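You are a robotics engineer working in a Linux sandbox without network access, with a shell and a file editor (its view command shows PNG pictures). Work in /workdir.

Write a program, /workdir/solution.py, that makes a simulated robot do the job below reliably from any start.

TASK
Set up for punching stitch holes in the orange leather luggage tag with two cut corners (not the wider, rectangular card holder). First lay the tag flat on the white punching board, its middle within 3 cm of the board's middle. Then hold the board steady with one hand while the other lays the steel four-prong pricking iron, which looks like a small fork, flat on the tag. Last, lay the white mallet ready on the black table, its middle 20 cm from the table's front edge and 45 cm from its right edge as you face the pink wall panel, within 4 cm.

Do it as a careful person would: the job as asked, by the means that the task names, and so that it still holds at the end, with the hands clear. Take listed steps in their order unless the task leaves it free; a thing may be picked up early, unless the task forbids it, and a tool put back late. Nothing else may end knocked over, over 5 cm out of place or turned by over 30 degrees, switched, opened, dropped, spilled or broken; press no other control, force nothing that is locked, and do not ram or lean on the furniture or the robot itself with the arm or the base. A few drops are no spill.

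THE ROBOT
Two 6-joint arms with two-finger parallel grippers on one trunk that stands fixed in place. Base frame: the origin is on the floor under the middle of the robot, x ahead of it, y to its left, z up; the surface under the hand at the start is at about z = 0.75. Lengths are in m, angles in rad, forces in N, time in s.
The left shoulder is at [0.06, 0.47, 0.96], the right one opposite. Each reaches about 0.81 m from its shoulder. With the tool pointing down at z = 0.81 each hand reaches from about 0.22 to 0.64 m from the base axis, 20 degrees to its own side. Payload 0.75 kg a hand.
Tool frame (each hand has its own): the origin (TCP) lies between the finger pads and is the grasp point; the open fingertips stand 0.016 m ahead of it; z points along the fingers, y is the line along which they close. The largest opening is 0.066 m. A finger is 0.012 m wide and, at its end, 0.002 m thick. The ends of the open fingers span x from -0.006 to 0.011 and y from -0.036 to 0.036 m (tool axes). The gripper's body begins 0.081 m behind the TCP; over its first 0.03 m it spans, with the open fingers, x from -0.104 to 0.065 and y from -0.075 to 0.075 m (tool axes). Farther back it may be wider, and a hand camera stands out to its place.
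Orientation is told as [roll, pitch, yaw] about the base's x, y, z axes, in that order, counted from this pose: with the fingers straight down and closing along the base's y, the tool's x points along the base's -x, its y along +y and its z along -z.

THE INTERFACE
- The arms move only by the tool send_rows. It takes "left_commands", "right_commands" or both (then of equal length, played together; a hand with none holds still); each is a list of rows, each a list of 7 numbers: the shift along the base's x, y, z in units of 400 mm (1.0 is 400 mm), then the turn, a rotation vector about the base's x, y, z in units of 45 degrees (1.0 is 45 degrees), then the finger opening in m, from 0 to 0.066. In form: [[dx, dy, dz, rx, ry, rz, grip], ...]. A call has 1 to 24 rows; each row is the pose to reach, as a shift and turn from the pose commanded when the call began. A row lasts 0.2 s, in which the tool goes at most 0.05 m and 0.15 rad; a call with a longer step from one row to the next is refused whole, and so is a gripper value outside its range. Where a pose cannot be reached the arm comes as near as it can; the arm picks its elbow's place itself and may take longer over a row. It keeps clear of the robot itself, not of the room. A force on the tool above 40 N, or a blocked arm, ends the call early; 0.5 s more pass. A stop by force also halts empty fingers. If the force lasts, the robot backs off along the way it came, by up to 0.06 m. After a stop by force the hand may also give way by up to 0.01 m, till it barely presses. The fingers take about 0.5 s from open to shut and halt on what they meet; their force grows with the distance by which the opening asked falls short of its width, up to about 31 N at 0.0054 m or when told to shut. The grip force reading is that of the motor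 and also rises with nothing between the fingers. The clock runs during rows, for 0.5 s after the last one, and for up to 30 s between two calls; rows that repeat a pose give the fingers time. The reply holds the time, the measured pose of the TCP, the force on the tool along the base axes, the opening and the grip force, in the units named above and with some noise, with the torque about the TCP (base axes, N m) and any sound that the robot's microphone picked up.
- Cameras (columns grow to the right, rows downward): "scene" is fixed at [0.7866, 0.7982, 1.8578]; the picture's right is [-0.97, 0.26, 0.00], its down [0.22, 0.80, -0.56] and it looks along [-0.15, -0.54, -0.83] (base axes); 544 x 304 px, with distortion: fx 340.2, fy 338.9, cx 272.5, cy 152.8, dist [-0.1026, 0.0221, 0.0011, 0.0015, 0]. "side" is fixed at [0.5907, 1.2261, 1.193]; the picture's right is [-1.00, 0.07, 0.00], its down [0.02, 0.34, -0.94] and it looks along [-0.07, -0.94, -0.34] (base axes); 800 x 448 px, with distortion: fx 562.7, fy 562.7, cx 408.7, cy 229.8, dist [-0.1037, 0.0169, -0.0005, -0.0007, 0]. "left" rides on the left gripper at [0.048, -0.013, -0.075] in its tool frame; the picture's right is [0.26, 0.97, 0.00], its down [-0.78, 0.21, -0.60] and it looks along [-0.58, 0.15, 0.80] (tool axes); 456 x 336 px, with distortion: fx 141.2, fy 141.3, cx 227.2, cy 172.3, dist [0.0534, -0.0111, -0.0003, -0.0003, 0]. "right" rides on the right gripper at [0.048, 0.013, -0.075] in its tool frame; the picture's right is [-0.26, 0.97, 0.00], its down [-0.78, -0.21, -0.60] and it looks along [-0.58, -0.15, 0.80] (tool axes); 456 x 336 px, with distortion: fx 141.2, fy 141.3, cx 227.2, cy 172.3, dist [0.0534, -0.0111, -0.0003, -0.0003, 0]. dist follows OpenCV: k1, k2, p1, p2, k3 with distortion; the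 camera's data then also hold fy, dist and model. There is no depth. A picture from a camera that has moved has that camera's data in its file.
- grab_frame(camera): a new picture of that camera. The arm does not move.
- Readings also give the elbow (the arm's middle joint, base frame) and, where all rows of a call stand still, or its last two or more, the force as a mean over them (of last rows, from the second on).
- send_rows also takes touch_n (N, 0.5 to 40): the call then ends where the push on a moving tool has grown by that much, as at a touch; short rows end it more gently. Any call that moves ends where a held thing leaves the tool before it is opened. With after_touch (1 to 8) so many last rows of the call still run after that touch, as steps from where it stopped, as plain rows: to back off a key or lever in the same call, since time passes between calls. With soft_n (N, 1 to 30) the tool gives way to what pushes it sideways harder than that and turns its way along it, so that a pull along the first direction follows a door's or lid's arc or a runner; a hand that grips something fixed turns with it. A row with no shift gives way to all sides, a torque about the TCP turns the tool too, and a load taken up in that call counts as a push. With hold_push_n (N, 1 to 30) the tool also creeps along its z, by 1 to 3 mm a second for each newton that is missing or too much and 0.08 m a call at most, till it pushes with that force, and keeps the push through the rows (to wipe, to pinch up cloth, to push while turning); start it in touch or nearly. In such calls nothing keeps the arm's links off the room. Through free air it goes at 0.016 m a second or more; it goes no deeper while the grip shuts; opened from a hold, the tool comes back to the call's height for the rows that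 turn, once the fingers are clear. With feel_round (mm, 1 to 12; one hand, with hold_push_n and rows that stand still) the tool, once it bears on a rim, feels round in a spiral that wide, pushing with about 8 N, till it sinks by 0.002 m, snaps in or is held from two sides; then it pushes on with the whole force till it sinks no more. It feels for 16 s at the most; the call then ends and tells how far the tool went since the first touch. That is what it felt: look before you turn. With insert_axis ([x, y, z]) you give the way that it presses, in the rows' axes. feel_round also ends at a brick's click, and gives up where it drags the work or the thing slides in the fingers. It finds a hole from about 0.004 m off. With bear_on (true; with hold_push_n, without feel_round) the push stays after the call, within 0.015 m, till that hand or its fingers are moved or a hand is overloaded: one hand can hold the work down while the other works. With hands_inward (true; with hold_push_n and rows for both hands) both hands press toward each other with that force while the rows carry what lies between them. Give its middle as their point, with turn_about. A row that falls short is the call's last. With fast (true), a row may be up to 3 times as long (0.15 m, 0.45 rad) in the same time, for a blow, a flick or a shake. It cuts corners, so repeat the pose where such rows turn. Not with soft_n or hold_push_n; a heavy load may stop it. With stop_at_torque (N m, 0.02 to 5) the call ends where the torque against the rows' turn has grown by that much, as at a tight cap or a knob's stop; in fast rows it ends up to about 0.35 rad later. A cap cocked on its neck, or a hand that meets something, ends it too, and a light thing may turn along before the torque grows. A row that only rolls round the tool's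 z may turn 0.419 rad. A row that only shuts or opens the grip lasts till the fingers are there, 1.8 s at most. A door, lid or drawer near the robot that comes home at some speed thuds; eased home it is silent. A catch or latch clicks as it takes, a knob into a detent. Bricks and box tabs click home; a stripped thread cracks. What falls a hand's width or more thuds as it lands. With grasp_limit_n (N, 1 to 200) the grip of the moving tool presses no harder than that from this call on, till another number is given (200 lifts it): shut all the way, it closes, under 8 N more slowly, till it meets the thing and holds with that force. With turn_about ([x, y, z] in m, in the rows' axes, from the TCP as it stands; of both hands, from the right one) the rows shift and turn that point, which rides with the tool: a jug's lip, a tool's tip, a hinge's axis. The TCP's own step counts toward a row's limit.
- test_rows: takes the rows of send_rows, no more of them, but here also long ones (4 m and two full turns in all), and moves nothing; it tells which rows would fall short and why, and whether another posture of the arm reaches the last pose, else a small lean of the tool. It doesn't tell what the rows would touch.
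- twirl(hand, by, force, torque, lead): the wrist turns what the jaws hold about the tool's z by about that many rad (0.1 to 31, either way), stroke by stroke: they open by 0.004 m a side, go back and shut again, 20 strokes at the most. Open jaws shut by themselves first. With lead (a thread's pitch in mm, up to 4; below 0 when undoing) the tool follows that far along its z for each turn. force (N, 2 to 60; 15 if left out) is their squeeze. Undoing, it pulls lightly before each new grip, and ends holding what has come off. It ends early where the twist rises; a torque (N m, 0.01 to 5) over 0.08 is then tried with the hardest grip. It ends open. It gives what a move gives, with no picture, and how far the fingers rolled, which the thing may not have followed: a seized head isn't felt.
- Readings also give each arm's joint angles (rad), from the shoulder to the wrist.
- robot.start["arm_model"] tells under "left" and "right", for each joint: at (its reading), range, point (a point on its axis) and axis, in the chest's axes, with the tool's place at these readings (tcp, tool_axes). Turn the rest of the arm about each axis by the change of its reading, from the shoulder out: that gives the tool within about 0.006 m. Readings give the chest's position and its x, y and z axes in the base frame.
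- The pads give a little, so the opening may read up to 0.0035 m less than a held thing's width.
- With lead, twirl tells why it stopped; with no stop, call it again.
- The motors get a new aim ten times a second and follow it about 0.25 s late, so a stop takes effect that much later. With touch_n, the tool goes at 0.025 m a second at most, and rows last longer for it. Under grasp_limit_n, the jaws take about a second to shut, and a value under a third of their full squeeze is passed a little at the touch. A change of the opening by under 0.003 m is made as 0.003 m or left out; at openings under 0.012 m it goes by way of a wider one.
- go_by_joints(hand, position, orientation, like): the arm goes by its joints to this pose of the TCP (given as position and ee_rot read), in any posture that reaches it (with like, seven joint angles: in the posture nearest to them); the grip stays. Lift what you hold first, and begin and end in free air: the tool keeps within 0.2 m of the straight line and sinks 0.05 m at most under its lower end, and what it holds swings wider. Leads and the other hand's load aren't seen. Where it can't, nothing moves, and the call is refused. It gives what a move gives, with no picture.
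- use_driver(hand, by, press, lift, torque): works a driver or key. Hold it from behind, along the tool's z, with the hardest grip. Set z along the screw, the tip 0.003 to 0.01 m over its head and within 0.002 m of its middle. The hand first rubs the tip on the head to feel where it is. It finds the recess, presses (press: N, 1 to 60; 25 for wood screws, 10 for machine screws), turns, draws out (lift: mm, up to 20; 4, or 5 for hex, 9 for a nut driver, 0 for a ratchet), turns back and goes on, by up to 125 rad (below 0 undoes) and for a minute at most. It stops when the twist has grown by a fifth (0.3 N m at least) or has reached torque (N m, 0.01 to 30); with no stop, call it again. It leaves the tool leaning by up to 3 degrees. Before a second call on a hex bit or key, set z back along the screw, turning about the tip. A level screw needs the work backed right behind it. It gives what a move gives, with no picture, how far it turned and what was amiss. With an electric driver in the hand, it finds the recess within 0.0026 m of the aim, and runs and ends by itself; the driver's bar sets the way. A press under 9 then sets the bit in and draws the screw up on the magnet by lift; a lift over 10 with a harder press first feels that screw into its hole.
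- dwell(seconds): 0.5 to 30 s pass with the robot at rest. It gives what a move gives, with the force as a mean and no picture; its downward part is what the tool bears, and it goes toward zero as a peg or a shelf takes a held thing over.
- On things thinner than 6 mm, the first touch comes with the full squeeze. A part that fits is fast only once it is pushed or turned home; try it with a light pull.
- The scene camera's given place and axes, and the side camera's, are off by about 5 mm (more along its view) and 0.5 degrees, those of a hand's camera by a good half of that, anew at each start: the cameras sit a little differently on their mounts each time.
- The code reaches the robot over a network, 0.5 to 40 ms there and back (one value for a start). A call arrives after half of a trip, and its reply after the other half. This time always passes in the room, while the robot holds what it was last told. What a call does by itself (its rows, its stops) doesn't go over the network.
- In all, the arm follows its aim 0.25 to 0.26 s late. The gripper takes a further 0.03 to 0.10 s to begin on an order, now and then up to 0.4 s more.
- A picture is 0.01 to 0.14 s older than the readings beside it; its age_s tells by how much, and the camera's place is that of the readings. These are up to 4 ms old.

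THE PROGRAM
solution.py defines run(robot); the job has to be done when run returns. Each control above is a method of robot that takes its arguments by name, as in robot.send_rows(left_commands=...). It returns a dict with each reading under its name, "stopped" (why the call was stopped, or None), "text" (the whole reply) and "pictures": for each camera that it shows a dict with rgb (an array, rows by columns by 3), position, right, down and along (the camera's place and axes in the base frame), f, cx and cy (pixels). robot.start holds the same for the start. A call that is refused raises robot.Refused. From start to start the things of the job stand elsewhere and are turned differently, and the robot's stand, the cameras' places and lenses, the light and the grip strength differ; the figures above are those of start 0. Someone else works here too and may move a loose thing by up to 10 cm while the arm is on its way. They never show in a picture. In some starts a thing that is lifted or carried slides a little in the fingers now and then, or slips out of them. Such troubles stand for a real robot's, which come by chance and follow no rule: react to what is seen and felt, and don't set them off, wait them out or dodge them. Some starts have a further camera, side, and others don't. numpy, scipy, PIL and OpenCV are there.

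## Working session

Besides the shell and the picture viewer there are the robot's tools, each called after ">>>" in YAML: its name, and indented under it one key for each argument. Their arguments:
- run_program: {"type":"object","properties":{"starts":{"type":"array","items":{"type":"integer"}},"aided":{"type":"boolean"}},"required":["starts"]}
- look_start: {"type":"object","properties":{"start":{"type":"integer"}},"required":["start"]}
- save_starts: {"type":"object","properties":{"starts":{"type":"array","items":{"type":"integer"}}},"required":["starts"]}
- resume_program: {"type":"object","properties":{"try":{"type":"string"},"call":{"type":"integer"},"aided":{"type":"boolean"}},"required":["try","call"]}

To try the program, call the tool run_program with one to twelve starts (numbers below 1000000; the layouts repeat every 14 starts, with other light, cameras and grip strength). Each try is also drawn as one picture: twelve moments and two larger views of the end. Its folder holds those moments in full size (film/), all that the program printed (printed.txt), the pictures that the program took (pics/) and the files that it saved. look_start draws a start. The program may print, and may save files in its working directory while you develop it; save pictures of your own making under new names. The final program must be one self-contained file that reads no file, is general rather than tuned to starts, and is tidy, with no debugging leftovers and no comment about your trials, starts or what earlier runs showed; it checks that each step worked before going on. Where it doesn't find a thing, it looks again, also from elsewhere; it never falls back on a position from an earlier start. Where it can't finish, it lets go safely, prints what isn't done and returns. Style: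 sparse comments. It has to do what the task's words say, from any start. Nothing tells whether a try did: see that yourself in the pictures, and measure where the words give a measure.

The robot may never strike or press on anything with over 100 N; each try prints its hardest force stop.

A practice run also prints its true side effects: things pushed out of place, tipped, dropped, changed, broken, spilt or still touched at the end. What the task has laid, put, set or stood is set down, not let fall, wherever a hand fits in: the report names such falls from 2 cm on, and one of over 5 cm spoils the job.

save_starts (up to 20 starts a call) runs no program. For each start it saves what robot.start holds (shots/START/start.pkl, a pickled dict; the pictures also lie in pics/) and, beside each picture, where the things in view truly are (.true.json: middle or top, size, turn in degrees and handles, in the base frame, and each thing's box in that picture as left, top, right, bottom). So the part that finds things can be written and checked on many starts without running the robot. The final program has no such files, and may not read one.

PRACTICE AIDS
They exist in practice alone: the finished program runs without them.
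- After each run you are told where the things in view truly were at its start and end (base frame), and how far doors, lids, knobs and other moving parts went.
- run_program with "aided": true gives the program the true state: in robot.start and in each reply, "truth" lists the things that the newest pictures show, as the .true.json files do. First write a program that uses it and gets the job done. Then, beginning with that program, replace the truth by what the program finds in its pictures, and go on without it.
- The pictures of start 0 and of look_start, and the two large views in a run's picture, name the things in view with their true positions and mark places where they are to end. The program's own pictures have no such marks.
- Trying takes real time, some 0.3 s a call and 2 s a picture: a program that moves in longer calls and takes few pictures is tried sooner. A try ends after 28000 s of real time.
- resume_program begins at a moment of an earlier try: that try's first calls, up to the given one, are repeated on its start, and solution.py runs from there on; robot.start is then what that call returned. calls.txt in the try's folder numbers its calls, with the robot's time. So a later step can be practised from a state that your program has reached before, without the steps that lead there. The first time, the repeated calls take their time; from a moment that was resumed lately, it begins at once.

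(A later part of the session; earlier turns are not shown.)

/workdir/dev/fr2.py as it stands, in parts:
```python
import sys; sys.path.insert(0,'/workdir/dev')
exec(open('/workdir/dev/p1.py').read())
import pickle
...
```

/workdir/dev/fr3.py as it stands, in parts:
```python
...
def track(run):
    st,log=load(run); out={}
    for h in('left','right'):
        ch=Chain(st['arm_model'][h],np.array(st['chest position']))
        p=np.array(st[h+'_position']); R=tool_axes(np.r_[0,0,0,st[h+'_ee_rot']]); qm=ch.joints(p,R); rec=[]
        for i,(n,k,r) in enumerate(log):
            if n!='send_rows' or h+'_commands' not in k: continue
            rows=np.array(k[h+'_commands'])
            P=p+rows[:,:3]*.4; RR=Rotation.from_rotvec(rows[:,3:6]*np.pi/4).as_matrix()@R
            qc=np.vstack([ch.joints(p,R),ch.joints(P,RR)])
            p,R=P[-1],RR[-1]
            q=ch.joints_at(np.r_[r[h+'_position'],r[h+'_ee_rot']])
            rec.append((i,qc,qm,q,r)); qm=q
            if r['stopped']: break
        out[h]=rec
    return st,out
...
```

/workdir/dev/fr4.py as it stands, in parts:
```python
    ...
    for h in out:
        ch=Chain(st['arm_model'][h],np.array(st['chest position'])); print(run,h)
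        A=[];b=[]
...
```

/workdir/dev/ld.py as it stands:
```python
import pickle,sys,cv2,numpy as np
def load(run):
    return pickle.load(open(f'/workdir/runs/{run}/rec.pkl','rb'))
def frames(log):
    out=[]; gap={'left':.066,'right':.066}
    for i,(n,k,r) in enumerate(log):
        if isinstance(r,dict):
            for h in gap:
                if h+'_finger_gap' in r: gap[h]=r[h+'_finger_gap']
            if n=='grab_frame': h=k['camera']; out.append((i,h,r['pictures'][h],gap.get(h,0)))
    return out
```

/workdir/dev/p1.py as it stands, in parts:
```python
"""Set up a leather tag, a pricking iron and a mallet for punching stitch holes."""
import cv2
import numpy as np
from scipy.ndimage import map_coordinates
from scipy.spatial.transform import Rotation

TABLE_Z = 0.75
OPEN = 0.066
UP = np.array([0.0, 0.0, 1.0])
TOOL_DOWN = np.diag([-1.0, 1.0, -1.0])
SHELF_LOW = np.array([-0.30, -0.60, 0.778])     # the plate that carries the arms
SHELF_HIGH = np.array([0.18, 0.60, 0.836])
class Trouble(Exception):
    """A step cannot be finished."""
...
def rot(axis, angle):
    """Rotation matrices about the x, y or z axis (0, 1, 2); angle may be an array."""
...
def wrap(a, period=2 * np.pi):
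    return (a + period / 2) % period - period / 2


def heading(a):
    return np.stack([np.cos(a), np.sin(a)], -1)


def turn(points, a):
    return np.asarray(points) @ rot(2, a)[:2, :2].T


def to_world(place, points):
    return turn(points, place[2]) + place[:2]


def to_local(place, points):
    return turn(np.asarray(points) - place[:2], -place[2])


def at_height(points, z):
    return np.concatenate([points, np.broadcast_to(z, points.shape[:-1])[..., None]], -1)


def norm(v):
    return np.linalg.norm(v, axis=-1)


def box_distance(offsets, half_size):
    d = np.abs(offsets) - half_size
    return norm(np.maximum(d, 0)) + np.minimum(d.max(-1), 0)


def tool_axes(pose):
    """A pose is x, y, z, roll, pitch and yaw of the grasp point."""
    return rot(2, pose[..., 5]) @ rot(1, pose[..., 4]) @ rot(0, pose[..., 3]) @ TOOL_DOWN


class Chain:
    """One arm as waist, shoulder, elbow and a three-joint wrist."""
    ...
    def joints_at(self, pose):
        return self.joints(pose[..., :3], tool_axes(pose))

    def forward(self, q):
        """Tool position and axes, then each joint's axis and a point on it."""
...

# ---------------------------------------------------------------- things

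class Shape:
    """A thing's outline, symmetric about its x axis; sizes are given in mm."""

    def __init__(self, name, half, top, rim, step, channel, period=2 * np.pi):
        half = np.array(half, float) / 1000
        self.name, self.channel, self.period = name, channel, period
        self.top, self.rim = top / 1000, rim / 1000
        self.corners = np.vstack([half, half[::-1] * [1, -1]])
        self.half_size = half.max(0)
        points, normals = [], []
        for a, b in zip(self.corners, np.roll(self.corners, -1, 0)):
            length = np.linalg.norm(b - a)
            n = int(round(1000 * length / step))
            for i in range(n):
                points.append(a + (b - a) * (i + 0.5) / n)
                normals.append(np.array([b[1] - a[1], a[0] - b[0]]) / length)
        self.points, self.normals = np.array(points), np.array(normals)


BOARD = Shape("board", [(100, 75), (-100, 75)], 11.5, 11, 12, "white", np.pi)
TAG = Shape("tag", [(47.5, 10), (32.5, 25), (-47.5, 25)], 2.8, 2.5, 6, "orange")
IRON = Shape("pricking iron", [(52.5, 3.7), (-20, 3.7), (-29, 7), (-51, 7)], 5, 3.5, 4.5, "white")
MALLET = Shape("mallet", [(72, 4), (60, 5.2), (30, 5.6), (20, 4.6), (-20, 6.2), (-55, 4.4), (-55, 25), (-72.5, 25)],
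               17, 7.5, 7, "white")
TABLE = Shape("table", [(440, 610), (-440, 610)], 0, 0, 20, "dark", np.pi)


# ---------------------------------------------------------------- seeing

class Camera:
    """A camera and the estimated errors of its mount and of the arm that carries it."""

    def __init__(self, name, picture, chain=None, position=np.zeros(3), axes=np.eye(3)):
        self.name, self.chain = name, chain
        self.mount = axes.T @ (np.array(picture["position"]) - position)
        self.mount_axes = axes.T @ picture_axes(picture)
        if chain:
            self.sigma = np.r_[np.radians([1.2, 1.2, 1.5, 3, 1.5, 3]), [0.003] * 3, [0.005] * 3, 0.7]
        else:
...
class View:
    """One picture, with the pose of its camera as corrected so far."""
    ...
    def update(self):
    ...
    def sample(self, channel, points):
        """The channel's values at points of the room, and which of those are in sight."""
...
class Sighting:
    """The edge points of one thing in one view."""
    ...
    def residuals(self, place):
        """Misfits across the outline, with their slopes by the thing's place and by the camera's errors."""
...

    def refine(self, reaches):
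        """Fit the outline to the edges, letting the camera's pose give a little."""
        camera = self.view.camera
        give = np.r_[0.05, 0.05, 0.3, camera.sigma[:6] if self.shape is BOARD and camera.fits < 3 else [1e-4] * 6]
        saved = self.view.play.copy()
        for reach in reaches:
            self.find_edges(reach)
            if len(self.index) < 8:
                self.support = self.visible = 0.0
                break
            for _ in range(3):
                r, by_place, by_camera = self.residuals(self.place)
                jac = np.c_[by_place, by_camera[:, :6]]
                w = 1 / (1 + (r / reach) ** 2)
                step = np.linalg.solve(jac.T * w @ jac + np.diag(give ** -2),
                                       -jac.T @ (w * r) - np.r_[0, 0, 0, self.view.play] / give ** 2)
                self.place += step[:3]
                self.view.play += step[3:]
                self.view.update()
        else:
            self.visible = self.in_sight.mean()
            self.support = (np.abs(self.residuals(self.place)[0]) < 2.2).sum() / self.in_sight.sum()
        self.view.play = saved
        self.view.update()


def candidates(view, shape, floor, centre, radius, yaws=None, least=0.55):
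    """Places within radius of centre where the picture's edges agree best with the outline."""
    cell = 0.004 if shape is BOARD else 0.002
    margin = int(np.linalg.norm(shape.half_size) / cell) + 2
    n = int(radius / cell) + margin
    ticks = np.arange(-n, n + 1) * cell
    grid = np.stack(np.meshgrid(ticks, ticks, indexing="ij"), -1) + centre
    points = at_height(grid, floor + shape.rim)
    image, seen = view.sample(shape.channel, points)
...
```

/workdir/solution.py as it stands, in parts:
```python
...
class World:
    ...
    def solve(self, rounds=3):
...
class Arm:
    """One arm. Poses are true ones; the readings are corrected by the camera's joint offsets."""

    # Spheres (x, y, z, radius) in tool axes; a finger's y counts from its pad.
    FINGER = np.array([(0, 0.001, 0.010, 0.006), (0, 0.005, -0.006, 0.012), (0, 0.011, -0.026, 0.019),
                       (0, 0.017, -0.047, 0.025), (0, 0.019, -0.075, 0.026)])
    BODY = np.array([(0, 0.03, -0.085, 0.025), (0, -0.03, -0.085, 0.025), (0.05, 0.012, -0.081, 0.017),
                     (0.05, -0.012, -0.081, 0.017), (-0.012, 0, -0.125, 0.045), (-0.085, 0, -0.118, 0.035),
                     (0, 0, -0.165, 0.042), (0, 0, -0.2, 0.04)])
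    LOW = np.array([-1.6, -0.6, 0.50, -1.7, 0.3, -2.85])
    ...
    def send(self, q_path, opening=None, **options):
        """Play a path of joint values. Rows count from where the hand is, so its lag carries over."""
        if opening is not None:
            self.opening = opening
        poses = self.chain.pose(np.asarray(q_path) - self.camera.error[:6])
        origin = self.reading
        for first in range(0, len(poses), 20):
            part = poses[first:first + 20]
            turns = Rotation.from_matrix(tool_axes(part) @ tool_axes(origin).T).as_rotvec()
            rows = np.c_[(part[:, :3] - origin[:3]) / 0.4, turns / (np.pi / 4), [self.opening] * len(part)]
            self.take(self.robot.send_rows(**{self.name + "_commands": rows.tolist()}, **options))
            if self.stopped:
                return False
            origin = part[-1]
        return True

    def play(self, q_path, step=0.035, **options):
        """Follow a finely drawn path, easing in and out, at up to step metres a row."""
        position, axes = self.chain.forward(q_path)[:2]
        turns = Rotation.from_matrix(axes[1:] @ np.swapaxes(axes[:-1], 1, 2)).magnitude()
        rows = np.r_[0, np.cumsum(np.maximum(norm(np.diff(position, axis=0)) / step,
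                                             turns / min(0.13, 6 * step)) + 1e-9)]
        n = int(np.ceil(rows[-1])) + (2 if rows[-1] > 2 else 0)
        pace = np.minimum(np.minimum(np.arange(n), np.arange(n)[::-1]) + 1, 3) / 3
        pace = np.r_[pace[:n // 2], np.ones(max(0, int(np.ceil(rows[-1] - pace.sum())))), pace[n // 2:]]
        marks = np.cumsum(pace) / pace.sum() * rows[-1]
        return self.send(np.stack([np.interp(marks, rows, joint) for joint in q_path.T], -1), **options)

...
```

View /tmp/m.png

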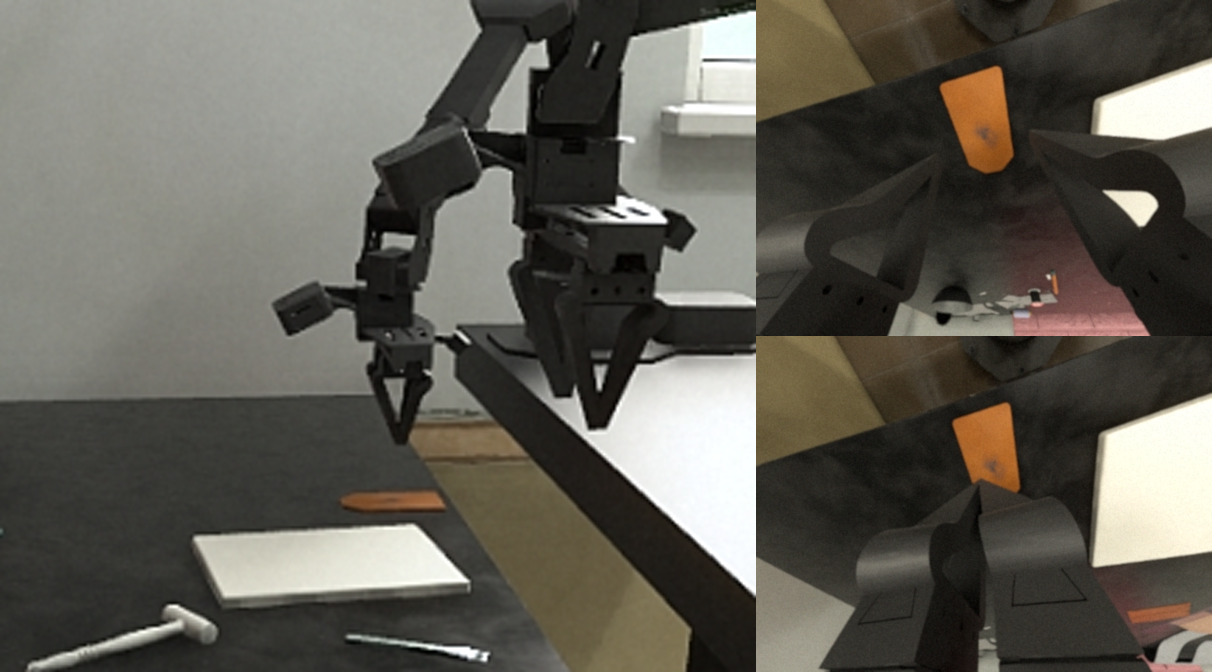

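```bash
cd /workdir && mkdir -p old && cp dev/p1.py dev/p2.py dev/p3.py old/ && python3 - <<'E'
s=open('dev/p1.py').read()
a=s.index('# ---------------------------------------------------------------- things'); b=s.index('# ---------------------------------------------------------------- seeing')
things='''# ---------------------------------------------------------------- things

class Shape:
    """A thing's outline, symmetric about its x axis; sizes are given in mm.

    A place is the x, y and yaw of its middle. Boxes (x, half length, half width) cover it as an obstacle.
    It is pinched across its x axis, at one of the offsets, the first of which is its point of balance.
    """

    def __init__(self, name, half, top, rim, step, channel, period=2 * np.pi,
                 boxes=(), offsets=(), width=(0, 0), opening=0, squeeze=0):
        half = np.array(half, float) / 1000
        self.name, self.channel, self.period, self.squeeze = name, channel, period, squeeze
        self.top, self.rim, self.opening = top / 1000, rim / 1000, opening / 1000
        self.offsets, self.width = np.array(offsets) / 1000, np.array(width) / 1000
        self.corners = np.vstack([half, half[::-1] * [1, -1]])
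        self.half_size = np.abs(half).max(0)
        self.boxes = np.array(boxes) / 1000 if boxes else np.array([[0, *self.half_size]])
        points, normals = [], []
        for a, b in zip(self.corners, np.roll(self.corners, -1, 0)):
            length = norm(b - a)
            n = int(round(1000 * length / step))
            for i in range(n):
                points.append(a + (b - a) * (i + 0.5) / n)
                normals.append(np.array([b[1] - a[1], a[0] - b[0]]) / length)
        self.points, self.normals = np.array(points), np.array(normals)

    def distance(self, place, points):
        """How far points of the plane lie outside the thing."""
        local = to_local(place, points)
        return np.min([box_distance(local - [x, 0], half) for x, *half in self.boxes], 0)


TABLE = Shape("table", [(440, 610), (-440, 610)], 0, 0, 20, "dark")
BOARD = Shape("board", [(100, 75), (-100, 75)], 11.5, 11, 12, "white", np.pi)
TAG = Shape("tag", [(47.5, 10), (32.5, 25), (-47.5, 25)], 2.8, 2.5, 6, "orange",
            offsets=(-2, -12, 8, -25, 20), width=(44, 54), opening=66, squeeze=12)
IRON = Shape("pricking iron", [(52.5, 3.7), (-20, 3.7), (-29, 7), (-51, 7)], 5, 3.5, 4.5, "white",
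             offsets=(0, -9, 9, 18, 32), width=(3, 11), opening=26, squeeze=25)
MALLET = Shape("mallet", [(72, 4), (60, 5.2), (30, 5.6), (20, 4.6), (-20, 6.2), (-55, 4.4), (-55, 25), (-72.5, 25)],
               17, 7.5, 7, "white", boxes=[(8, 64, 6), (-64, 9, 25.5)],
               offsets=(-27, -35, -18, -6, 12), width=(5, 15), opening=32, squeeze=30)


'''
s=s[:a]+things+s[b:]
s=s[:s.index('def candidates(')]
s=s.replace('''def to_world(place, points):
    return turn(points, place[2]) + place[:2]
''','''def to_world(place, points):
    """Points of a thing in the base frame; with several places, one set of points for each."""
    return np.asarray(points) @ np.swapaxes(rot(2, place[..., 2])[..., :2, :2], -1, -2) + place[..., None, :2]
''')
s=s.replace('''def tool_axes(pose):''','''def combinations(*values):
    return np.stack(np.meshgrid(*values, indexing="ij"), -1).reshape(-1, len(values))


def tool_axes(pose):''')
s=s.replace('''OPEN = 0.066
''','''OPEN = 0.066
TIP = 0.016                                     # from the grasp point to the fingertips
''')
s=s.replace('''        camera = self.view.camera
        give = np.r_[0.05, 0.05, 0.3, camera.sigma[:6] if self.shape is BOARD and camera.fits < 3 else [1e-4] * 6]
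        saved = self.view.play.copy()
        for reach in reaches:''','''        camera = self.view.camera
        rough = self.shape is BOARD and camera.chain and camera.fits < 3
        give = np.r_[0.05, 0.05, 0.3, camera.sigma[:6] if rough else [1e-4] * 6]
        saved = self.view.play.copy()
        for reach in (7, 4, 3) if rough else (3, 2):''').replace('def refine(self, reaches):','def refine(self):')
s=s.replace('''            self.visible = self.in_sight.mean()
''','''            self.visible, self.grain = self.in_sight.mean(), np.median(self.scale)
''')
s+='''def ground_grid(centre, reach, cell):
    ticks = np.arange(-int(reach / cell), int(reach / cell) + 1) * cell
    return np.stack(np.meshgrid(ticks, ticks, indexing="ij"), -1) + centre


def edge_field(image, blur):
    """Vectors that point from high values to low ones, nearly of unit length at clear edges."""
    slope = np.stack(np.gradient(cv2.GaussianBlur(image, (0, 0), blur)), -1)
    return -slope / (norm(slope)[..., None] + 8)


def match_outline(field, seen, shape, cell, cells, yaws, least):
    """For each yaw and grid cell, how well the edges agree with the outline's normals."""
    gx, gy = (field * seen[..., None]).astype(np.float32).reshape(-1, 2).T.copy()
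    scores = np.empty((len(yaws), len(cells)), np.float32)
    for k, yaw in enumerate(yaws):
        index = cells[:, None] + np.rint(turn(shape.points, yaw) / cell).astype(int) @ [len(seen), 1]
        normals = turn(shape.normals, yaw).astype(np.float32)
        count = np.maximum(seen.ravel()[index].sum(1), least * len(normals))
        scores[k] = (gx[index] @ normals[:, 0] + gy[index] @ normals[:, 1]) / count
    return scores


def candidates(view, shape, floor, centre, radius, least):
    """Places within radius of centre where the picture's edges agree best with the outline."""
    cell = 0.004 if shape is BOARD else 0.002
    grid = ground_grid(centre, radius + norm(shape.half_size) + 3 * cell, cell)
    points = at_height(grid, floor + shape.rim)
    image, seen = view.sample(shape.channel, points)
    sight = view.position - points
    seen &= sight[..., 2] > 0.35 * norm(sight)
    likely = norm(grid - centre) <= radius
    if shape is BOARD:
        likely &= cv2.blur(1.0 * (image > 100), (21, 21)) > 0.5
    elif shape is TAG:
        likely &= cv2.blur(1.0 * (image > 45), (15, 15)) > 0.4
    else:
        likely &= seen & (cv2.morphologyEx(image, cv2.MORPH_TOPHAT, np.ones((11, 11), np.uint8)) > 25)
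    if shape in (BOARD, TAG):
        likely[::2] = likely[:, ::2] = False
    cells = np.flatnonzero(likely)
    if not len(cells):
        return []
    yaws = np.arange(0, shape.period, np.radians(4))
    scores = match_outline(edge_field(image, 0.8), seen, shape, cell, cells, yaws, least)
    spots = grid.reshape(-1, 2)[cells]
    found = []
    while len(found) < 6 and scores.max() > max(0.22, 0.6 * found[0][0] if found else 0):
        k, i = np.unravel_index(scores.argmax(), scores.shape)
        found.append((scores[k, i], np.r_[spots[i], yaws[k]]))
        scores[np.ix_(np.abs(wrap(yaws - yaws[k], shape.period)) < 0.4, norm(spots - spots[i]) < 0.02)] = 0
    return found


def detect(view, shape, floor, centre, radius, least):
    """Sightings of a thing lying on the given floor, of whose outline the share least is in sight."""
    for score, place in candidates(view, shape, floor, centre, radius, least):
        sighting = Sighting(view, shape, place, floor)
        sighting.refine()
        sighting.score = score * sighting.support
        if (sighting.support >= 0.7 and sighting.visible >= 0.85 * least and sighting.score > 0.3
                and (shape is not IRON or sighting.stands_alone())):
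            yield sighting


def find_table(views, board):
    """The table's place, from the edges that the views show together, or None."""
    cell = 0.005
    centre = board[:2] + [0.2, 0.0]
    grid = ground_grid(centre, 1.1, cell)
    points = at_height(grid, TABLE_Z)
    field, weights = 0.0, 1e-9
    for view in views:
        image, seen = view.sample(TABLE.channel, points)
        sight = points - view.position
        edges = edge_field(image, 1.0)
        sharpness = np.minimum(view.focal[0] * -sight[..., 2] / norm(sight) ** 2, 300)
        weight = sharpness ** 2 * (cv2.erode(seen.astype(np.uint8), np.ones((3, 3), np.uint8)) > 0)
        # An edge that faces the camera is the foot of the table's side, not its top.
        weight *= (edges * sight[..., :2]).sum(-1) > -0.3 * norm(sight[..., :2])
        field, weights = field + edges * weight[..., None], weights + weight
    field, seen = field / weights[..., None], weights > 50 ** 2
    cells = np.flatnonzero((np.abs(grid - centre) < 0.24).all(-1))
    yaws = np.radians(np.arange(-8, 8.1, 1))
    scores = match_outline(field, seen, TABLE, cell, cells, yaws, 1.0)
    k, i = np.unravel_index(scores.argmax(), scores.shape)
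    place = np.r_[grid.reshape(-1, 2)[cells[i]], yaws[k]]
    rows, columns = (np.rint((to_world(place, TABLE.points) - grid[0, 0]) / cell).astype(int)).T
    agree = seen[rows, columns] & ((field[rows, columns] * turn(TABLE.normals, place[2])).sum(1) > 0.25)
    dbg("table", place, [agree[TABLE.normals @ n > 0.5].sum() for n in ([-1, 0], [1, 0], [0, -1], [0, 1])])
    return place if (agree @ np.abs(TABLE.normals)).min() >= 12 else None


def adjust(sightings, board):
    """Fit the board's place and the errors of cameras and arms to all sightings of the board."""
    blocks = {id(board): (board, np.full(3, np.inf))}
    for s in sightings:
        blocks[id(s.view.camera.error)] = (s.view.camera.error, s.view.camera.sigma)
        blocks[id(s.view.play)] = (s.view.play, View.PLAY)
    ends = np.cumsum([len(value) for value, _ in blocks.values()])
    slots = {key: np.arange(end - len(blocks[key][0]), end) for key, end in zip(blocks, ends)}
    stiffness = np.concatenate([sigma for _, sigma in blocks.values()]) ** -2.0
    for _ in range(4):
        normal = np.diag(stiffness + 100.0)
        gradient = stiffness * np.concatenate([value for value, _ in blocks.values()])
        for s in sightings:
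            half_turns = np.round((s.place[2] - board[2]) / np.pi)
            r, by_place, by_camera = s.residuals(board + [0, 0, np.pi * half_turns])
            jac = np.c_[by_place, by_camera, by_camera[:, :6]]
            # Neighbouring edge points share their errors, so they count less than singly.
            w = 0.3 / (1 + (r / max(2.0, 2 * np.median(np.abs(r)))) ** 2)
            index = np.r_[slots[id(board)], slots[id(s.view.camera.error)], slots[id(s.view.play)]]
            normal[np.ix_(index, index)] += jac.T * w @ jac
            gradient[index] += jac.T @ (w * r)
        step = np.linalg.solve(normal, -gradient)
        for key, (value, _) in blocks.items():
            value += step[slots[key]]
        for s in sightings:
            s.view.update()
'''
s=s.replace('''        self.view.play = saved
        self.view.update()
''','''        self.view.play = saved
        self.view.update()

    def stands_alone(self):
        """Whether a slim thing ends where its outline does, rather than being part of a longer one."""
        end = self.shape.half_size[0]
        along = np.r_[np.linspace(-0.7, 0.7, 8) * end, end + [0.008, 0.012, 0.016], -end - [0.008, 0.012, 0.016]]
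        points = to_world(self.place, combinations(along, [-0.013, 0, 0.013])).reshape(-1, 3, 2)
        values, seen = self.view.sample(self.shape.channel, at_height(points, self.floor + self.shape.rim))
        ridge = (values[:, 1] - values[:, ::2].max(1)) * seen.all(1)
        return max(ridge[8:11].min(), ridge[11:].min()) < 0.35 * np.percentile(ridge[:8], 60)
''')
open('dev/p1.py','w').write(s)
E
cat > dev/p2.py <<'E'


# ---------------------------------------------------------------- moving

class Arm:
    """One arm. Poses are true ones; the readings are corrected by the camera's joint offsets."""

    # Spheres (x, y, z, radius) in tool axes; a finger's y counts from its pad.
    FINGER = np.array([(0, 0.000, 0.011, 0.005), (0, 0.004, -0.006, 0.011), (0, 0.011, -0.026, 0.019),
                       (0, 0.017, -0.047, 0.025), (0, 0.019, -0.075, 0.026)])
    BODY = np.array([(0, 0.03, -0.085, 0.025), (0, -0.03, -0.085, 0.025), (0.05, 0.012, -0.081, 0.017),
                     (0.05, -0.012, -0.081, 0.017), (-0.012, 0, -0.125, 0.045), (-0.085, 0, -0.118, 0.035),
                     (0, 0, -0.165, 0.042), (0, 0, -0.2, 0.04)])
    LOW = np.array([-1.6, -0.6, 0.50, -1.7, 0.3, -2.9])
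    HIGH = np.array([1.6, 1.15, 2.65, 1.7, 2.1, 2.9])
    SLACK = np.array([0, 0.03, 0, 0, 0, 0])     # what the shoulder loses to friction when it reverses

    def __init__(self, robot, name):
        start = robot.start
        self.robot, self.name = robot, name
        self.side = 1 if name == "left" else -1
        self.chain = Chain(start["arm_model"][name], np.array(start["chest position"]))
        self.take(start)
        self.camera = Camera(name, start["pictures"][name], self.chain, self.reading[:3], tool_axes(self.reading))
        self.opening = OPEN
        self.home = self.chain.joints_at(np.array([0.34, 0.41 * self.side, 0.99, 0, 0, 0]))
        self.other = None

    def take(self, reply):
        self.reading = np.r_[reply[self.name + "_position"], reply[self.name + "_ee_rot"]]
        self.gap = reply[self.name + "_finger_gap"]
        self.stopped = reply["stopped"]
        dbg_force(self, reply)

    @property
    def joints(self):
        return self.chain.joints_at(self.reading) + self.camera.error[:6]

    @property
    def pose(self):
        return self.chain.pose(self.joints)

    def spheres(self, q, opening):
        """Centres and radii of spheres that cover the fingers, the hand and the forearm."""
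        position, axes, _, points = self.chain.forward(q)
        finger = self.FINGER + [0, opening / 2, 0, 0]
        hand = np.vstack([finger, finger * [1, -1, 1, 1], self.BODY])
        centres = position[..., None, :] + hand[:, :3] @ np.swapaxes(axes, -1, -2)
        share = np.array([0.15, 0.3, 0.5, 0.75])[:, None]
        forearm = points[3][..., None, :] * (1 - share) + points[2][..., None, :] * share
        return np.concatenate([centres, forearm], -2), np.r_[hand[:, 3], [0.038] * 4]

    def apart(self, q, others):
        """For each posture, the least distance from the other arm in any of its given postures."""
        centres, radii = self.spheres(q, OPEN)
        theirs, their_radii = self.other.spheres(np.atleast_2d(others), OPEN)
        gaps = cdist(centres.reshape(-1, 3), theirs.reshape(-1, 3)) - np.tile(their_radii, len(theirs))
        return (gaps.min(1).reshape(centres.shape[:-1]) - radii).min(-1)

    def strain(self, q):
        """A cost that grows toward the joints' limits."""
        margin = np.minimum(q - self.LOW, self.HIGH - q)
        cost = (np.maximum(1 - margin / [0.2, 0.1, 0.55, 0.3, 0.3, 0.35], 0) ** 3) @ [1, 1, 4, 1, 1, 1]
        return np.where(margin.min(-1) > 0, cost, np.inf)

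    def send(self, q_path, opening=None, **options):
        """Play a path of joint values. Rows count from where the hand is, so its lag carries over."""
        if opening is not None:
            self.opening = opening
        poses = self.chain.pose(np.asarray(q_path) - self.camera.error[:6])
        origin = self.reading
        for first in range(0, len(poses), 24):
            part = poses[first:first + 24]
            turns = Rotation.from_matrix(tool_axes(part) @ tool_axes(origin).T).as_rotvec()
            rows = np.c_[(part[:, :3] - origin[:3]) / 0.4, turns / (np.pi / 4), [self.opening] * len(part)]
            self.take(self.robot.send_rows(**{self.name + "_commands": rows.tolist()}, **options))
            if self.stopped:
                dbg("STOPPED", self.name, self.stopped)
                return False
            origin = part[-1]
        return True

    def play(self, q_path, step=0.035, **options):
        """Follow a finely drawn path, easing in and out, at up to step metres a row."""
        q_path = np.vstack([self.joints, q_path])
        position, axes = self.chain.forward(q_path)[:2]
        turns = Rotation.from_matrix(axes[1:] @ np.swapaxes(axes[:-1], 1, 2)).magnitude()
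        rows = np.r_[0, np.cumsum(np.maximum(norm(np.diff(position, axis=0)) / step,
                                             turns / min(0.13, 6 * step)) + 1e-9)]
        pace = np.ones(int(np.ceil(rows[-1])))
        if len(pace) > 2:
            pace = np.r_[1 / 3, 2 / 3, pace[2:], 2 / 3, 1 / 3]
        marks = np.cumsum(pace) / pace.sum() * rows[-1]
        return self.send(np.stack([np.interp(marks, rows, joint) for joint in q_path.T], -1), **options)

    def line(self, target):
        start = self.pose
        change = np.r_[target[:5] - start[:5], wrap(target[5] - start[5])]
        return self.chain.joints_at(start + np.linspace(0, 1, 12)[:, None] * change)

    def slide(self, target, step=0.02, **options):
        return self.play(self.line(target), step, **options)

    def set_opening(self, opening, **options):
        return self.send([self.joints] * 3, opening, **options)

    def lower(self, target):
        """Go down to a pose; friction makes the hand fall short, so the rest is sent again."""
        for _ in range(3):
            if self.pose[2] < target[2] + 0.004:
                break
            self.slide(target, 0.015)

    def touch_down(self, target):
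        """Go down until the hand stalls, pressing lightly. Tells how far above the target that was."""
        for height in (0.02, 0.008):
            self.lower(raised(target, height))
        dbg("  before touch", self.name, (self.pose - target) * 1e3)
        aim = target[2] - 0.002
        for _ in range(6):
            self.slide(raised(self.pose, aim - self.pose[2]), 0.004)
            dbg("  press", (self.pose - target) * 1e3, (aim - target[2]) * 1e3, self.force)
            if self.stopped or self.pose[2] > aim + 0.002:
                break
            aim = self.pose[2] - 0.004
        return self.pose[2] - target[2]

    def rise(self, target):
        """Leave a surface, taking up the shoulder's slack first so that the fingers do not drag."""
        return self.play(self.line(target) - self.SLACK, 0.012)


def raised(pose, height):
    return pose + np.multiply.outer(height, [0, 0, 1, 0, 0, 0])


def grip_poses(place, floor, grip):
    """Poses that pinch a thing with the fingertips on the floor. A grip is offset, half turn and lean."""
    offset, flip, lean = np.moveaxis(grip, -1, 0)
    yaw = place[..., 2] + flip
    corner = 0.006 * np.clip(lean / 0.25, -1, 1)
    ahead = corner * np.cos(lean) - TIP * np.sin(lean)
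    xy = place[..., :2] + offset[..., None] * heading(place[..., 2]) - ahead[..., None] * heading(yaw)
    z = floor + TIP * np.cos(lean) + corner * np.sin(lean)
    return np.stack(np.broadcast_arrays(xy[..., 0], xy[..., 1], z, 0.0, lean, yaw), -1)
E
sed -i 's/^from scipy.spatial.transform import Rotation/from scipy.spatial.distance import cdist\nfrom scipy.spatial.transform import Rotation/' dev/p1.py
cat > dev/p3.py <<'E'


# ---------------------------------------------------------------- planning

Move = namedtuple("Move", "arm grip goal final")


class Scene:
    """Where the things lie, and which ways to move them keep clear of everything."""

    def __init__(self, arms):
        self.arms = arms
        self.place, self.floor = {}, {}
        self.table = None
        self.doubt = 0.0        # grows with each miss, so that the next plan differs
        self.random = np.random.default_rng(0)

    def top(self, shape):
        return self.floor[shape] + shape.top

    def bases(self, shape):
        """The flat things that a thing may lie on."""
        return [base for base in {BOARD: [], TAG: [BOARD]}.get(shape, [BOARD, TAG]) if base in self.place]

    def ground(self, shape, points, margin=0.0):
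        height = np.full(points.shape[:-1], TABLE_Z)
        for base in self.bases(shape):
            height = np.maximum(height, self.top(base) * (base.distance(self.place[base], points) < margin))
        return height

    def rest(self, shape, place):
        """The height of a thing's underside at its middle; it slants if only a part lies on the board."""
        middle = self.ground(shape, place[:2])
        return max(middle, (middle + self.ground(shape, to_world(place, shape.points), -0.004).max()) / 2)

    def clearance(self, arm, q, opening, held=None):
        """The least distance from the shelf, the table and the things; the fingers may touch flat ones."""
        centres, radii = arm.spheres(q, opening)
        body = 2 * len(arm.FINGER)
        gaps = [box_distance(centres - (SHELF_LOW + SHELF_HIGH) / 2, (SHELF_HIGH - SHELF_LOW) / 2) - radii - 0.006,
                (centres[..., 2] - radii - TABLE_Z - 0.012)[..., body:]]
        for shape, place in self.place.items():
            local = at_height(to_local(place, centres[..., :2]), centres[..., 2] - self.floor[shape])
            for x, *half in shape.boxes[1:] if shape is held else shape.boxes:
                gap = box_distance(local - [x, 0, 0], [*half, shape.top]) - radii
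                gaps.append(gap[..., body:] - 0.006 if shape in (BOARD, TAG) else gap)
        return np.concatenate(gaps, -1).min(-1)

    def pose_costs(self, arm, poses, opening, held=None):
        """Costs of reaching poses from straight above."""
        q = arm.chain.joints_at(poses)
        cost = arm.strain(q)
        ok = cost < np.inf
        gap = self.clearance(arm, q[ok], opening, held)
        above = arm.chain.joints_at(raised(poses[ok], HOVER))
        gap = np.minimum(gap, self.clearance(arm, above, OPEN))
        cost[ok] += np.where(gap > 0, 2 * np.maximum(1 - gap / 0.012, 0) ** 2, np.inf) + 0.2 * arm.strain(above)
        return cost

    def grips(self, shape):
        grips = combinations(shape.offsets, [0, np.pi], np.linspace(-0.75, 0.75, 11))
        cost = 0.4 * ((grips[:, 0] - shape.offsets[0]) / 0.012) ** 2 + 1.5 * grips[:, 2] ** 2 + 4 * grips[:, 2] ** 6
        return grips, cost + self.doubt * self.random.random(len(grips))

    def pick_poses(self, shape, grips):
        """The poses for grips where the thing lies, and how far above its underside the fingertips stop."""
        across = np.linspace(-0.5, 0.5, 9) * (shape.opening + 0.004)
        sweep = to_world(self.place[shape], np.stack(np.broadcast_arrays(grips[:, :1], across), -1).reshape(-1, 2))
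        sweep = sweep.reshape(len(grips), -1, 2)
        floor = self.ground(shape, sweep, 0.005).max(-1)
        underside = np.maximum(self.floor[shape], self.ground(shape, sweep[:, 4]))
        return grip_poses(self.place[shape], floor, grips), floor - underside

    def pick_costs(self, arm, shape, grips):
        poses, shortfall = self.pick_poses(shape, grips)
        cost = self.pose_costs(arm, poses, shape.opening, shape) + 2 * (np.maximum(shortfall, 0) / shape.rim) ** 2
        return np.where(shortfall < shape.rim, cost, np.inf)

    def put_costs(self, arm, shape, grips, goals):
        """Costs by goal and grip. A goal is a place, its floor and its own cost."""
        poses = grip_poses(goals[:, None, :3], goals[:, None, 3], grips)
        return self.pose_costs(arm, poses, shape.opening, shape) + goals[:, None, 4]

    def on_table(self, shape, places, cost):
        """Goals for those of the places where a thing lies free on the table."""
        outline = to_world(places, shape.points)
        gaps = [-TABLE.distance(self.table, outline), outline[..., 0] - SHELF_HIGH[0] - 0.01]
        gaps += [other.distance(place, outline) for other, place in self.place.items() if other is not shape]
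        gap = np.min(gaps, (0, 2))
        cost = cost + 2 * np.maximum(1 - gap / 0.03, 0) ** 2
        return np.c_[places, np.full(len(places), TABLE_Z), cost][gap > 0.01]

    def mallet_spot(self):
        return to_world(self.table, [[0.20, 0.45] - TABLE.half_size])[0]

    def iron_goals(self, tag, floor):
        shift, flip, skew = combinations([0, -0.01, 0.01], [0, np.pi], np.linspace(-0.4, 0.4, 5)).T
        xy = tag[:2] + shift[:, None] * heading(tag[2])
        return np.c_[xy, tag[2] + flip + skew, np.full(len(xy), floor), (shift / 0.012) ** 2 + (skew / 0.35) ** 2]

    def goals(self, shape):
        if shape is IRON:
            return self.iron_goals(self.place[TAG], self.top(TAG))
        steps = combinations([0, -1, 1], [0, -1, 1], np.arange(24) * np.pi / 12)
        cost = 0.6 * norm(steps[:, :2]) ** 2
        if shape is MALLET:
            return self.on_table(MALLET, steps * [0.01, 0.01, 1] + [*self.mallet_spot(), 0], cost)
        places = steps * [0.008, 0.008, 1] + self.place[BOARD]
        cost += 0.3 * np.sin(steps[:, 2]) ** 2
        if IRON in self.place:
            # The tag's turn decides how the hand must stand that brings the iron.
            grips, grip_cost = self.grips(IRON)
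            later = np.array([np.c_[places + [0, 0, flip], np.tile([self.top(BOARD) + TAG.top, 0], (len(places), 1))]
                              for flip in (0, np.pi)])
            totals = [grip_cost + self.pick_costs(arm, IRON, grips) + self.put_costs(arm, IRON, grips, goals)
                      for arm in self.arms for goals in later]
            cost += np.minimum(np.min(totals, (0, 2)), 5)
        return np.c_[places, np.full(len(places), self.top(BOARD)), cost]

    def carry_path(self, shape, move):
        """Poses that carry a thing low over the table, round the tag where they can, or None."""
        start, arm = self.place[shape], move.arm
        share = np.linspace(0, 1, 25)[:, None]
        swing = wrap(move.goal[2] - start[2])
        best, least = None, np.inf
        for yaw, bow in combinations([swing, swing - 2 * np.pi * np.sign(swing)], [0, -0.05, 0.05, -0.1, 0.1]):
            places = start + share * [*(move.goal[:2] - start[:2]), yaw] + np.sin(np.pi * share) * [bow, 0, 0]
            places[:, 0] += np.maximum(SHELF_HIGH[0] + 0.015 - to_world(places, shape.corners)[..., 0].min(1), 0)
            outline = to_world(places, shape.points)
            over = {other: other.distance(place, outline).min(1) < 0.02
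                    for other, place in self.place.items() if other is not shape}
            height = max([move.goal[3], self.floor[shape]] + [self.top(other) for other in over if over[other].any()])
            poses = grip_poses(places, height + 0.016, move.grip)
            q = arm.chain.joints_at(poses)
            if np.abs(np.diff(q, axis=0)).max() > 1 or self.clearance(arm, q, shape.opening, shape).min() < 0:
                continue
            cost = arm.strain(q).max() + 3 * abs(bow) + 0.1 * abs(yaw)
            cost += 3 * over[TAG].mean() if shape is MALLET else 0
            if cost < least:
                best, least = poses, cost
        return best

    def best_move(self, shape, options, goals, final):
        """The cheapest move with a clear path. Options hold an arm, its grips, and costs by goal and grip."""
        costs = np.array([cost for _, _, cost in options])
        for index in np.argsort(costs, axis=None)[:60]:
            k, goal, grip = np.unravel_index(index, costs.shape)
            move = Move(options[k][0], options[k][1][grip], goals[goal], final)
            if costs.flat[index] < np.inf and self.carry_path(shape, move) is not None:
                return costs.flat[index], move
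        return np.inf, None

    def leg_costs(self, arm, shape, grips, goals):
        """As put_costs, with a little for the turn on the way."""
        roll = [arm.chain.joints_at(grip_poses(place, TABLE_Z, grips))[..., 5]
                for place in (self.place[shape], goals[:, None, :3])]
        return self.put_costs(arm, shape, grips, goals) + 0.06 * (roll[1] - roll[0]) ** 2

    def plan(self, shape):
        """A move to the thing's goal, or to a spot on the way where a hand can take it anew."""
        goals = self.goals(shape)
        if not len(goals):
            raise Trouble("the %s's place is not free" % shape.name)
        grips, grip_cost = self.grips(shape)
        picks = [grip_cost + self.pick_costs(arm, shape, grips) for arm in self.arms]
        options = [(arm, grips, pick + self.leg_costs(arm, shape, grips, goals)) for arm, pick in zip(self.arms, picks)]
        cost, move = self.best_move(shape, options, goals, True)
        cost -= goals[:, 4].min()
        dbg("direct", shape.name, cost)
        if cost > np.min(picks) + RELAY_COST:
            front = self.table[0] - TABLE.half_size[0]
            places = combinations(front + np.arange(0.04, 0.27, 0.025), np.arange(-0.24, 0.25, 0.025),
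                                  np.arange(18) * np.pi / 9)
            spots = self.on_table(shape, places, 0.0)
            puts = [self.put_costs(arm, shape, grips, spots) for arm in self.arms]
            onward = np.min([put + grip_cost + self.put_costs(arm, shape, grips, goals).min(0)
                             for arm, put in zip(self.arms, puts)], (0, 2)) - goals[:, 4].min()
            options = [(arm, grips, pick + put + onward[:, None]) for arm, pick, put in zip(self.arms, picks, puts)]
            relay_cost, relay = self.best_move(shape, options, spots, False)
            dbg("relay", relay_cost)
            if relay_cost + RELAY_COST < cost:
                move = relay
        return move

    def holding_pose(self, arm, busy):
        """A pose with shut fingers on the board's rim that leaves room for the other arm's postures."""
        spots = [(x, y) for x in (-0.078, -0.04, 0, 0.04, 0.078) for y in (-0.054, 0, 0.054)]
        spots = to_world(self.place[BOARD], spots)
        free = TAG.distance(self.place[TAG], spots)
        turns = combinations(np.linspace(-0.5, 0.5, 5), np.linspace(-0.7, 0.7, 7), np.arange(12) * np.pi / 6)
        spot, turned = combinations(np.flatnonzero(free > 0.02), np.arange(len(turns))).T
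        poses = np.c_[at_height(spots[spot], self.top(BOARD) + 0.002), turns[turned]]
        axes = tool_axes(poses)
        poses[:, :3] -= TIP * axes[..., 2]
        cost = self.pose_costs(arm, poses, 0.0) + 2 * np.arccos(-axes[:, 2, 2]) ** 2
        cost += np.maximum(1 - free[spot] / 0.04, 0) + self.doubt * self.random.random(len(cost))
        ok = cost < np.inf
        gap = np.minimum(*[arm.apart(arm.chain.joints_at(raised(poses[ok], z)), busy) for z in (0, HOVER)])
        cost[ok] += np.where(gap > 0.01, 5 * np.maximum(1 - gap / 0.07, 0) ** 2, np.inf)
        dbg("hold", cost.min(), poses[cost.argmin()], gap[cost[ok].argmin()] if ok.any() else None)
        return poses[cost.argmin()] if cost.min() < np.inf else None

    def viewpoints(self, arm, points):
        """Postures from which the hand's camera sees all the points past the fingers, the nearest first."""
        low, high = np.array([[-0.2, -0.08, 0.13, -0.4, -0.6, -np.pi], [0.15, 0.3, 0.28, 0.4, 0.3, np.pi]])
        poses = self.random.uniform(low, high, (4000, 6)) * [1, arm.side, 1, 1, 1, 1]
        poses[:, :3] += [*points.mean(0), TABLE_Z]
        axes = tool_axes(poses)
        sight = at_height(points, TABLE_Z) - (poses[:, :3] + axes @ arm.camera.mount)[:, None]
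        across, down, along = np.moveaxis(sight @ (axes @ arm.camera.mount_axes), -1, 0)
        q = arm.chain.joints_at(poses)
        ok = ((np.abs(across) < 1.25 * along) & (down > -1.1 * along) & (down < -0.25 * along)).all(1)
        ok &= (arm.strain(q) < 0.9) & (self.clearance(arm, q, OPEN) > 0.04)
        ok &= arm.apart(q, arm.other.home) > 0.05
        return q[ok][np.argsort((norm(sight) ** 2 / -sight[..., 2]).max(1)[ok])]

    def way(self, arm, goal):
        """A joint path through free air, arched as far as needed."""
        share = np.linspace(0, 1, 40)[:, None]
        best, most = None, -np.inf
        for arch in (0, 0.1, 0.2, 0.35, 0.5):
            q = arm.joints + share * (goal - arm.joints)
            q[:, 1:2] -= arch * np.sin(np.pi * share) ** 0.7
            low = arm.chain.forward(q)[0][:, 2] - TABLE_Z - 0.04
            gap = np.min([self.clearance(arm, q, OPEN), arm.apart(q, arm.other.joints) - 0.01, low], 0)
            # Near its ends a path need not be clearer than they are.
            spare = (gap - np.minimum(0.04, np.minimum(gap[0] + 0.1 * share[:, 0],
                                                       gap[-1] + 0.1 * (1 - share[:, 0])))).min()
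            if spare > most:
                best, most = q, spare
            if spare > -0.003:
                break
        return best
E
python3 - <<'E'
s=open('/workdir/dev/p1.py').read()
s=s.replace('import cv2\n','from collections import namedtuple\n\nimport cv2\n')
s=s.replace('''UP = np.array''','''HOVER = 0.07
RELAY_COST = 1.2
UP = np.array''',1)
open('/workdir/dev/p1.py','w').write(s)
E
cat > dev/base.py <<'E'
import sys; sys.path.insert(0,'/workdir/dev')
VERB=[0]
def dbg(*a):
    if VERB[0]: print('   .',*[x.round(3) if hasattr(x,'round') else x for x in a])
def dbg_force(a,r): pass
exec(''.join(open(f'/workdir/dev/p{i}.py').read() for i in (1,2,3)))
import pickle,mont,time,json,glob
from ld import *
np.set_printoptions(suppress=True,linewidth=170)
NM={BOARD:'punching board',TAG:'leather luggage tag',IRON:'four-prong pricking iron',MALLET:'mallet'}
def truth(s):
    T={}
    for f in glob.glob(f'/workdir/shots/{s%14}/pics/*.true.json'):
        for t in json.load(open(f))['things']:
            T[t['name']+('' if 'centre' in t else '_top')]=t
    return T
def tplace(T,sh): t=T[NM[sh]]; return np.r_[t['centre'][:2],np.radians(t['yaw'])]
def err(shape,place,T):
    t=tplace(T,shape); return np.r_[(place[:2]-t[:2])*1e3,np.degrees(wrap(place[2]-t[2],shape.period))].round(1)
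class Fake:
    def __init__(s,st): s.start=st
def mkarms(st):
    arms=[Arm(Fake(st),h) for h in('left','right')]; arms[0].other,arms[1].other=arms[1],arms[0]; return arms
def mkcams(st):
    c={h:Camera(h,p) for h,p in st['pictures'].items() if h in('scene','side')}
    c.update({a.name:a.camera for a in mkarms(st)}); return c
E
cat > dev/tp.py <<'E'
from base import *
st=pickle.load(open('/workdir/shots/0/start.pkl','rb'))
def sim(s,jit=None,verbose=True):
    T=truth(s); arms=mkarms(st); S=Scene(arms); t=T['black work table_top']['top']; S.table=np.array([t[0],t[1]-.008,0])
    for sh in NM: S.place[sh]=tplace(T,sh); S.floor[sh]=TABLE_Z
    if jit: jit(S)
    out=[];bad=False
    for sh in(TAG,IRON,MALLET):
        for k in range(3):
            t0=time.time()
            try: m=S.plan(sh)
            except Trouble: m=None
            if m is None: out.append(sh.name+' NONE'); bad=True; break
            P=S.carry_path(sh,m); q=m.arm.chain.joints_at(P)
            o='%s %s o%d l%.2f e%.2f/%.2f'%(sh.name[:2],m.arm.name[0].upper(),m.grip[0]*1e3,m.grip[2],q[0,2],q[-1,2])
            if not m.final: o+=' via(%.2f %.2f %d)'%(*m.goal[:2],np.degrees(m.goal[2]))
            elif sh is TAG: o+=' y%d d%d'%(np.degrees(wrap(m.goal[2])),norm(m.goal[:2]-S.place[BOARD][:2])*1e3)
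            if sh is IRON and m.final:
                h=S.holding_pose(m.arm.other,np.vstack([q[::2],m.arm.chain.joints_at(raised(P[-1],HOVER))]))
                if h is None: bad=True; o+=' NOHOLD'
                else: qh=m.arm.other.chain.joints_at(h); o+=' hold(e%.2f gap%d)'%(qh[2],m.arm.other.apart(qh,q)*1e3)
            out.append(o+' %.0fs'%(time.time()-t0)*(time.time()-t0>1.5))
            S.place[sh]=m.goal[:3].copy(); S.floor[sh]=m.goal[3]
            if m.final: break
        else: bad=True
    if verbose or bad: print(s,' | '.join(out))
    return bad
if __name__=='__main__':
    for s in range(14): sim(s)
E
cd dev && python3 tp.py
```

```text
0 ta R o-2 l0.45 e1.38/1.04 y-98 d0 | pr L o0 l0.30 e1.32/0.93 hold(e1.64 gap41) | mallet NONE
1 ta R o-2 l0.45 e1.60/1.02 y-95 d0 | pr L o0 l-0.30 e1.20/0.94 hold(e1.68 gap37) | ma L o-27 l0.00 e1.99/1.31 via(0.26 0.01 260) 5s | ma R o-27 l-0.15 e1.08/1.53
2 ta R o-2 l0.45 e1.34/0.98 y-88 d0 4s | pr L o0 l0.00 e1.29/1.25 via(0.29 0.03 299) 4s | pr R o0 l-0.45 e1.16/0.99 hold(e1.10 gap33) | ma L o-27 l0.00 e1.67/1.10 via(0.29 0.03 100) 5s | ma R o-27 l0.00 e1.00/1.59
3 ta R o-2 l-0.30 e1.99/0.92 y49 d0 2s | pr L o0 l0.00 e1.99/1.36 hold(e1.21 gap40) | ma L o-27 l-0.30 e2.01/0.96 via(0.29 -0.04 160) 4s | ma R o-27 l0.00 e1.26/1.31
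4 ta R o-2 l-0.30 e1.51/0.93 y0 d0 | pr L o0 l0.45 e1.74/1.13 hold(e0.95 gap44) | ma L o-27 l-0.45 e2.30/0.98 via(0.26 -0.09 119) 4s | ma R o-27 l0.00 e1.62/1.55
5 ta R o-2 l0.15 e2.19/1.08 y-29 d0 2s | pr L o0 l-0.30 e1.53/0.95 hold(e1.32 gap26) | ma L o-27 l-0.30 e0.97/1.37 via(0.29 0.13 80) 4s | ma R o-27 l-0.45 e0.99/1.48
6 ta R o-2 l0.45 e1.23/1.00 y-94 d0 | pr L o0 l-0.45 e1.80/1.03 hold(e1.61 gap44) | ma L o-27 l0.00 e1.89/1.18 via(0.26 -0.02 260) 5s | ma R o-27 l0.00 e1.05/1.39
7 ta R o-2 l0.00 e1.33/1.26 via(0.33 -0.07 119) 4s | ta L o-2 l-0.45 e1.11/1.01 y140 d8 | pr L o-9 l-0.30 e1.64/0.86 hold(e1.37 gap29) | ma L o-27 l-0.15 e1.86/1.03 via(0.33 -0.04 280) 4s | ma R o-27 l0.00 e1.00/1.00
8 ta R o-2 l0.45 e1.52/1.06 y-85 d0 | pr L o0 l0.15 e1.24/0.95 hold(e1.19 gap40) | ma L o-27 l0.00 e1.93/1.64 via(0.26 0.08 260) 4s | ma R o-27 l-0.45 e1.01/1.56
9 ta R o-2 l-0.45 e1.83/0.97 y52 d0 | pr L o0 l-0.15 e2.00/1.28 hold(e1.09 gap28) | ma L o-27 l-0.30 e1.73/1.07 via(0.29 -0.09 299) 4s | ma R o-27 l0.00 e1.44/1.25
10 ta R o-2 l0.00 e2.02/1.11 y-19 d0 2s | pr L o0 l0.30 e1.15/0.98 hold(e1.13 gap61) | ma L o-27 l0.00 e1.62/1.72 via(0.26 0.16 100) 4s | ma R o-35 l-0.60 e1.00/1.84 4s
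11 ta R o-2 l-0.45 e1.54/1.00 y-104 d0 | pr L o0 l0.00 e1.76/1.11 hold(e1.02 gap30) | ma L o-27 l0.45 e1.59/1.07 via(0.26 -0.12 260) 4s | ma R o-27 l0.00 e1.55/1.19
12 ta R o-2 l0.45 e1.24/0.99 y-90 d0 | pr L o0 l0.30 e1.68/0.94 hold(e1.63 gap34) | ma L o-27 l0.00 e1.97/1.16 via(0.26 0.03 100) 4s | ma R o-27 l0.00 e1.07/1.46
13 ta R o-2 l-0.15 e1.89/1.08 y68 d0 2s | pr L o9 l0.60 e2.50/1.64 hold(e1.71 gap65) | ma L o-27 l-0.45 e1.91/1.02 via(0.39 -0.02 100) 3s | ma R o-27 l0.15 e1.06/1.85
```

```bash
cd /workdir/dev && cat > /tmp/a.py <<'E'
import sys; sys.path.insert(0,'/workdir/dev')
from tp import *
import base
T=truth(0); arms=mkarms(st); S=Scene(arms); t=T['black work table_top']['top']; S.table=np.array([t[0],t[1]-.008,0])
for sh in NM: S.place[sh]=tplace(T,sh); S.floor[sh]=TABLE_Z
S.place[TAG]=S.place[IRON]=np.r_[S.place[BOARD][:2],-1.7]; S.floor[TAG]=.7615; S.floor[IRON]=.764
VERB[0]=1
g,c=S.grips(MALLET)
print((S.pick_costs(arms[0],MALLET,g)).reshape(10,11).round(1))
print(S.plan(MALLET))
E
python3 /tmp/a.py
```

```text
[[inf inf inf inf inf inf inf inf inf inf inf]
 [inf inf inf inf inf inf inf inf inf inf inf]
 [inf inf inf inf inf inf inf inf inf inf inf]
 [inf inf inf inf inf inf inf inf inf inf inf]
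 [inf inf inf inf inf inf inf inf inf inf inf]
 [inf inf inf inf inf inf inf inf inf inf inf]
 [inf inf inf inf inf inf inf inf inf inf inf]
 [inf inf inf inf inf inf inf inf inf inf inf]
 [inf inf inf inf inf inf inf inf inf inf inf]
 [inf inf inf inf inf inf inf inf inf inf inf]]
   . direct mallet inf
None
```

```bash
cd /workdir/dev && cat >> /tmp/a.py <<'E'
P,sf=S.pick_poses(MALLET,g[:22]); a=arms[0]; q=a.chain.joints_at(P)
print(np.c_[P,q,a.strain(q),S.clearance(a,q,.032,MALLET),sf][:6].round(3))
E
python3 /tmp/a.py | tail -6
```

```text
[[ 0.561  0.161  0.766  0.    -0.75   0.541 -0.779  1.203  0.923  0.892  1.013 -1.814    inf -0.001  0.   ]
 [ 0.563  0.162  0.767  0.    -0.6    0.541 -0.733  1.187  0.881  0.696  1.002 -1.639    inf  0.004  0.   ]
 [ 0.566  0.163  0.767  0.    -0.45   0.541 -0.684  1.192  0.813  0.497  1.032 -1.461    inf  0.009  0.   ]
 [ 0.568  0.165  0.767  0.    -0.3    0.541 -0.634  1.22   0.717  0.31   1.106 -1.301    inf  0.014  0.   ]
 [ 0.568  0.165  0.766  0.    -0.15   0.541 -0.587  1.27   0.594  0.144  1.216 -1.174    inf  0.017  0.   ]
 [ 0.567  0.164  0.766  0.     0.     0.541 -0.543  1.35   0.426  0.     1.365 -1.084    inf  0.017  0.   ]]
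```

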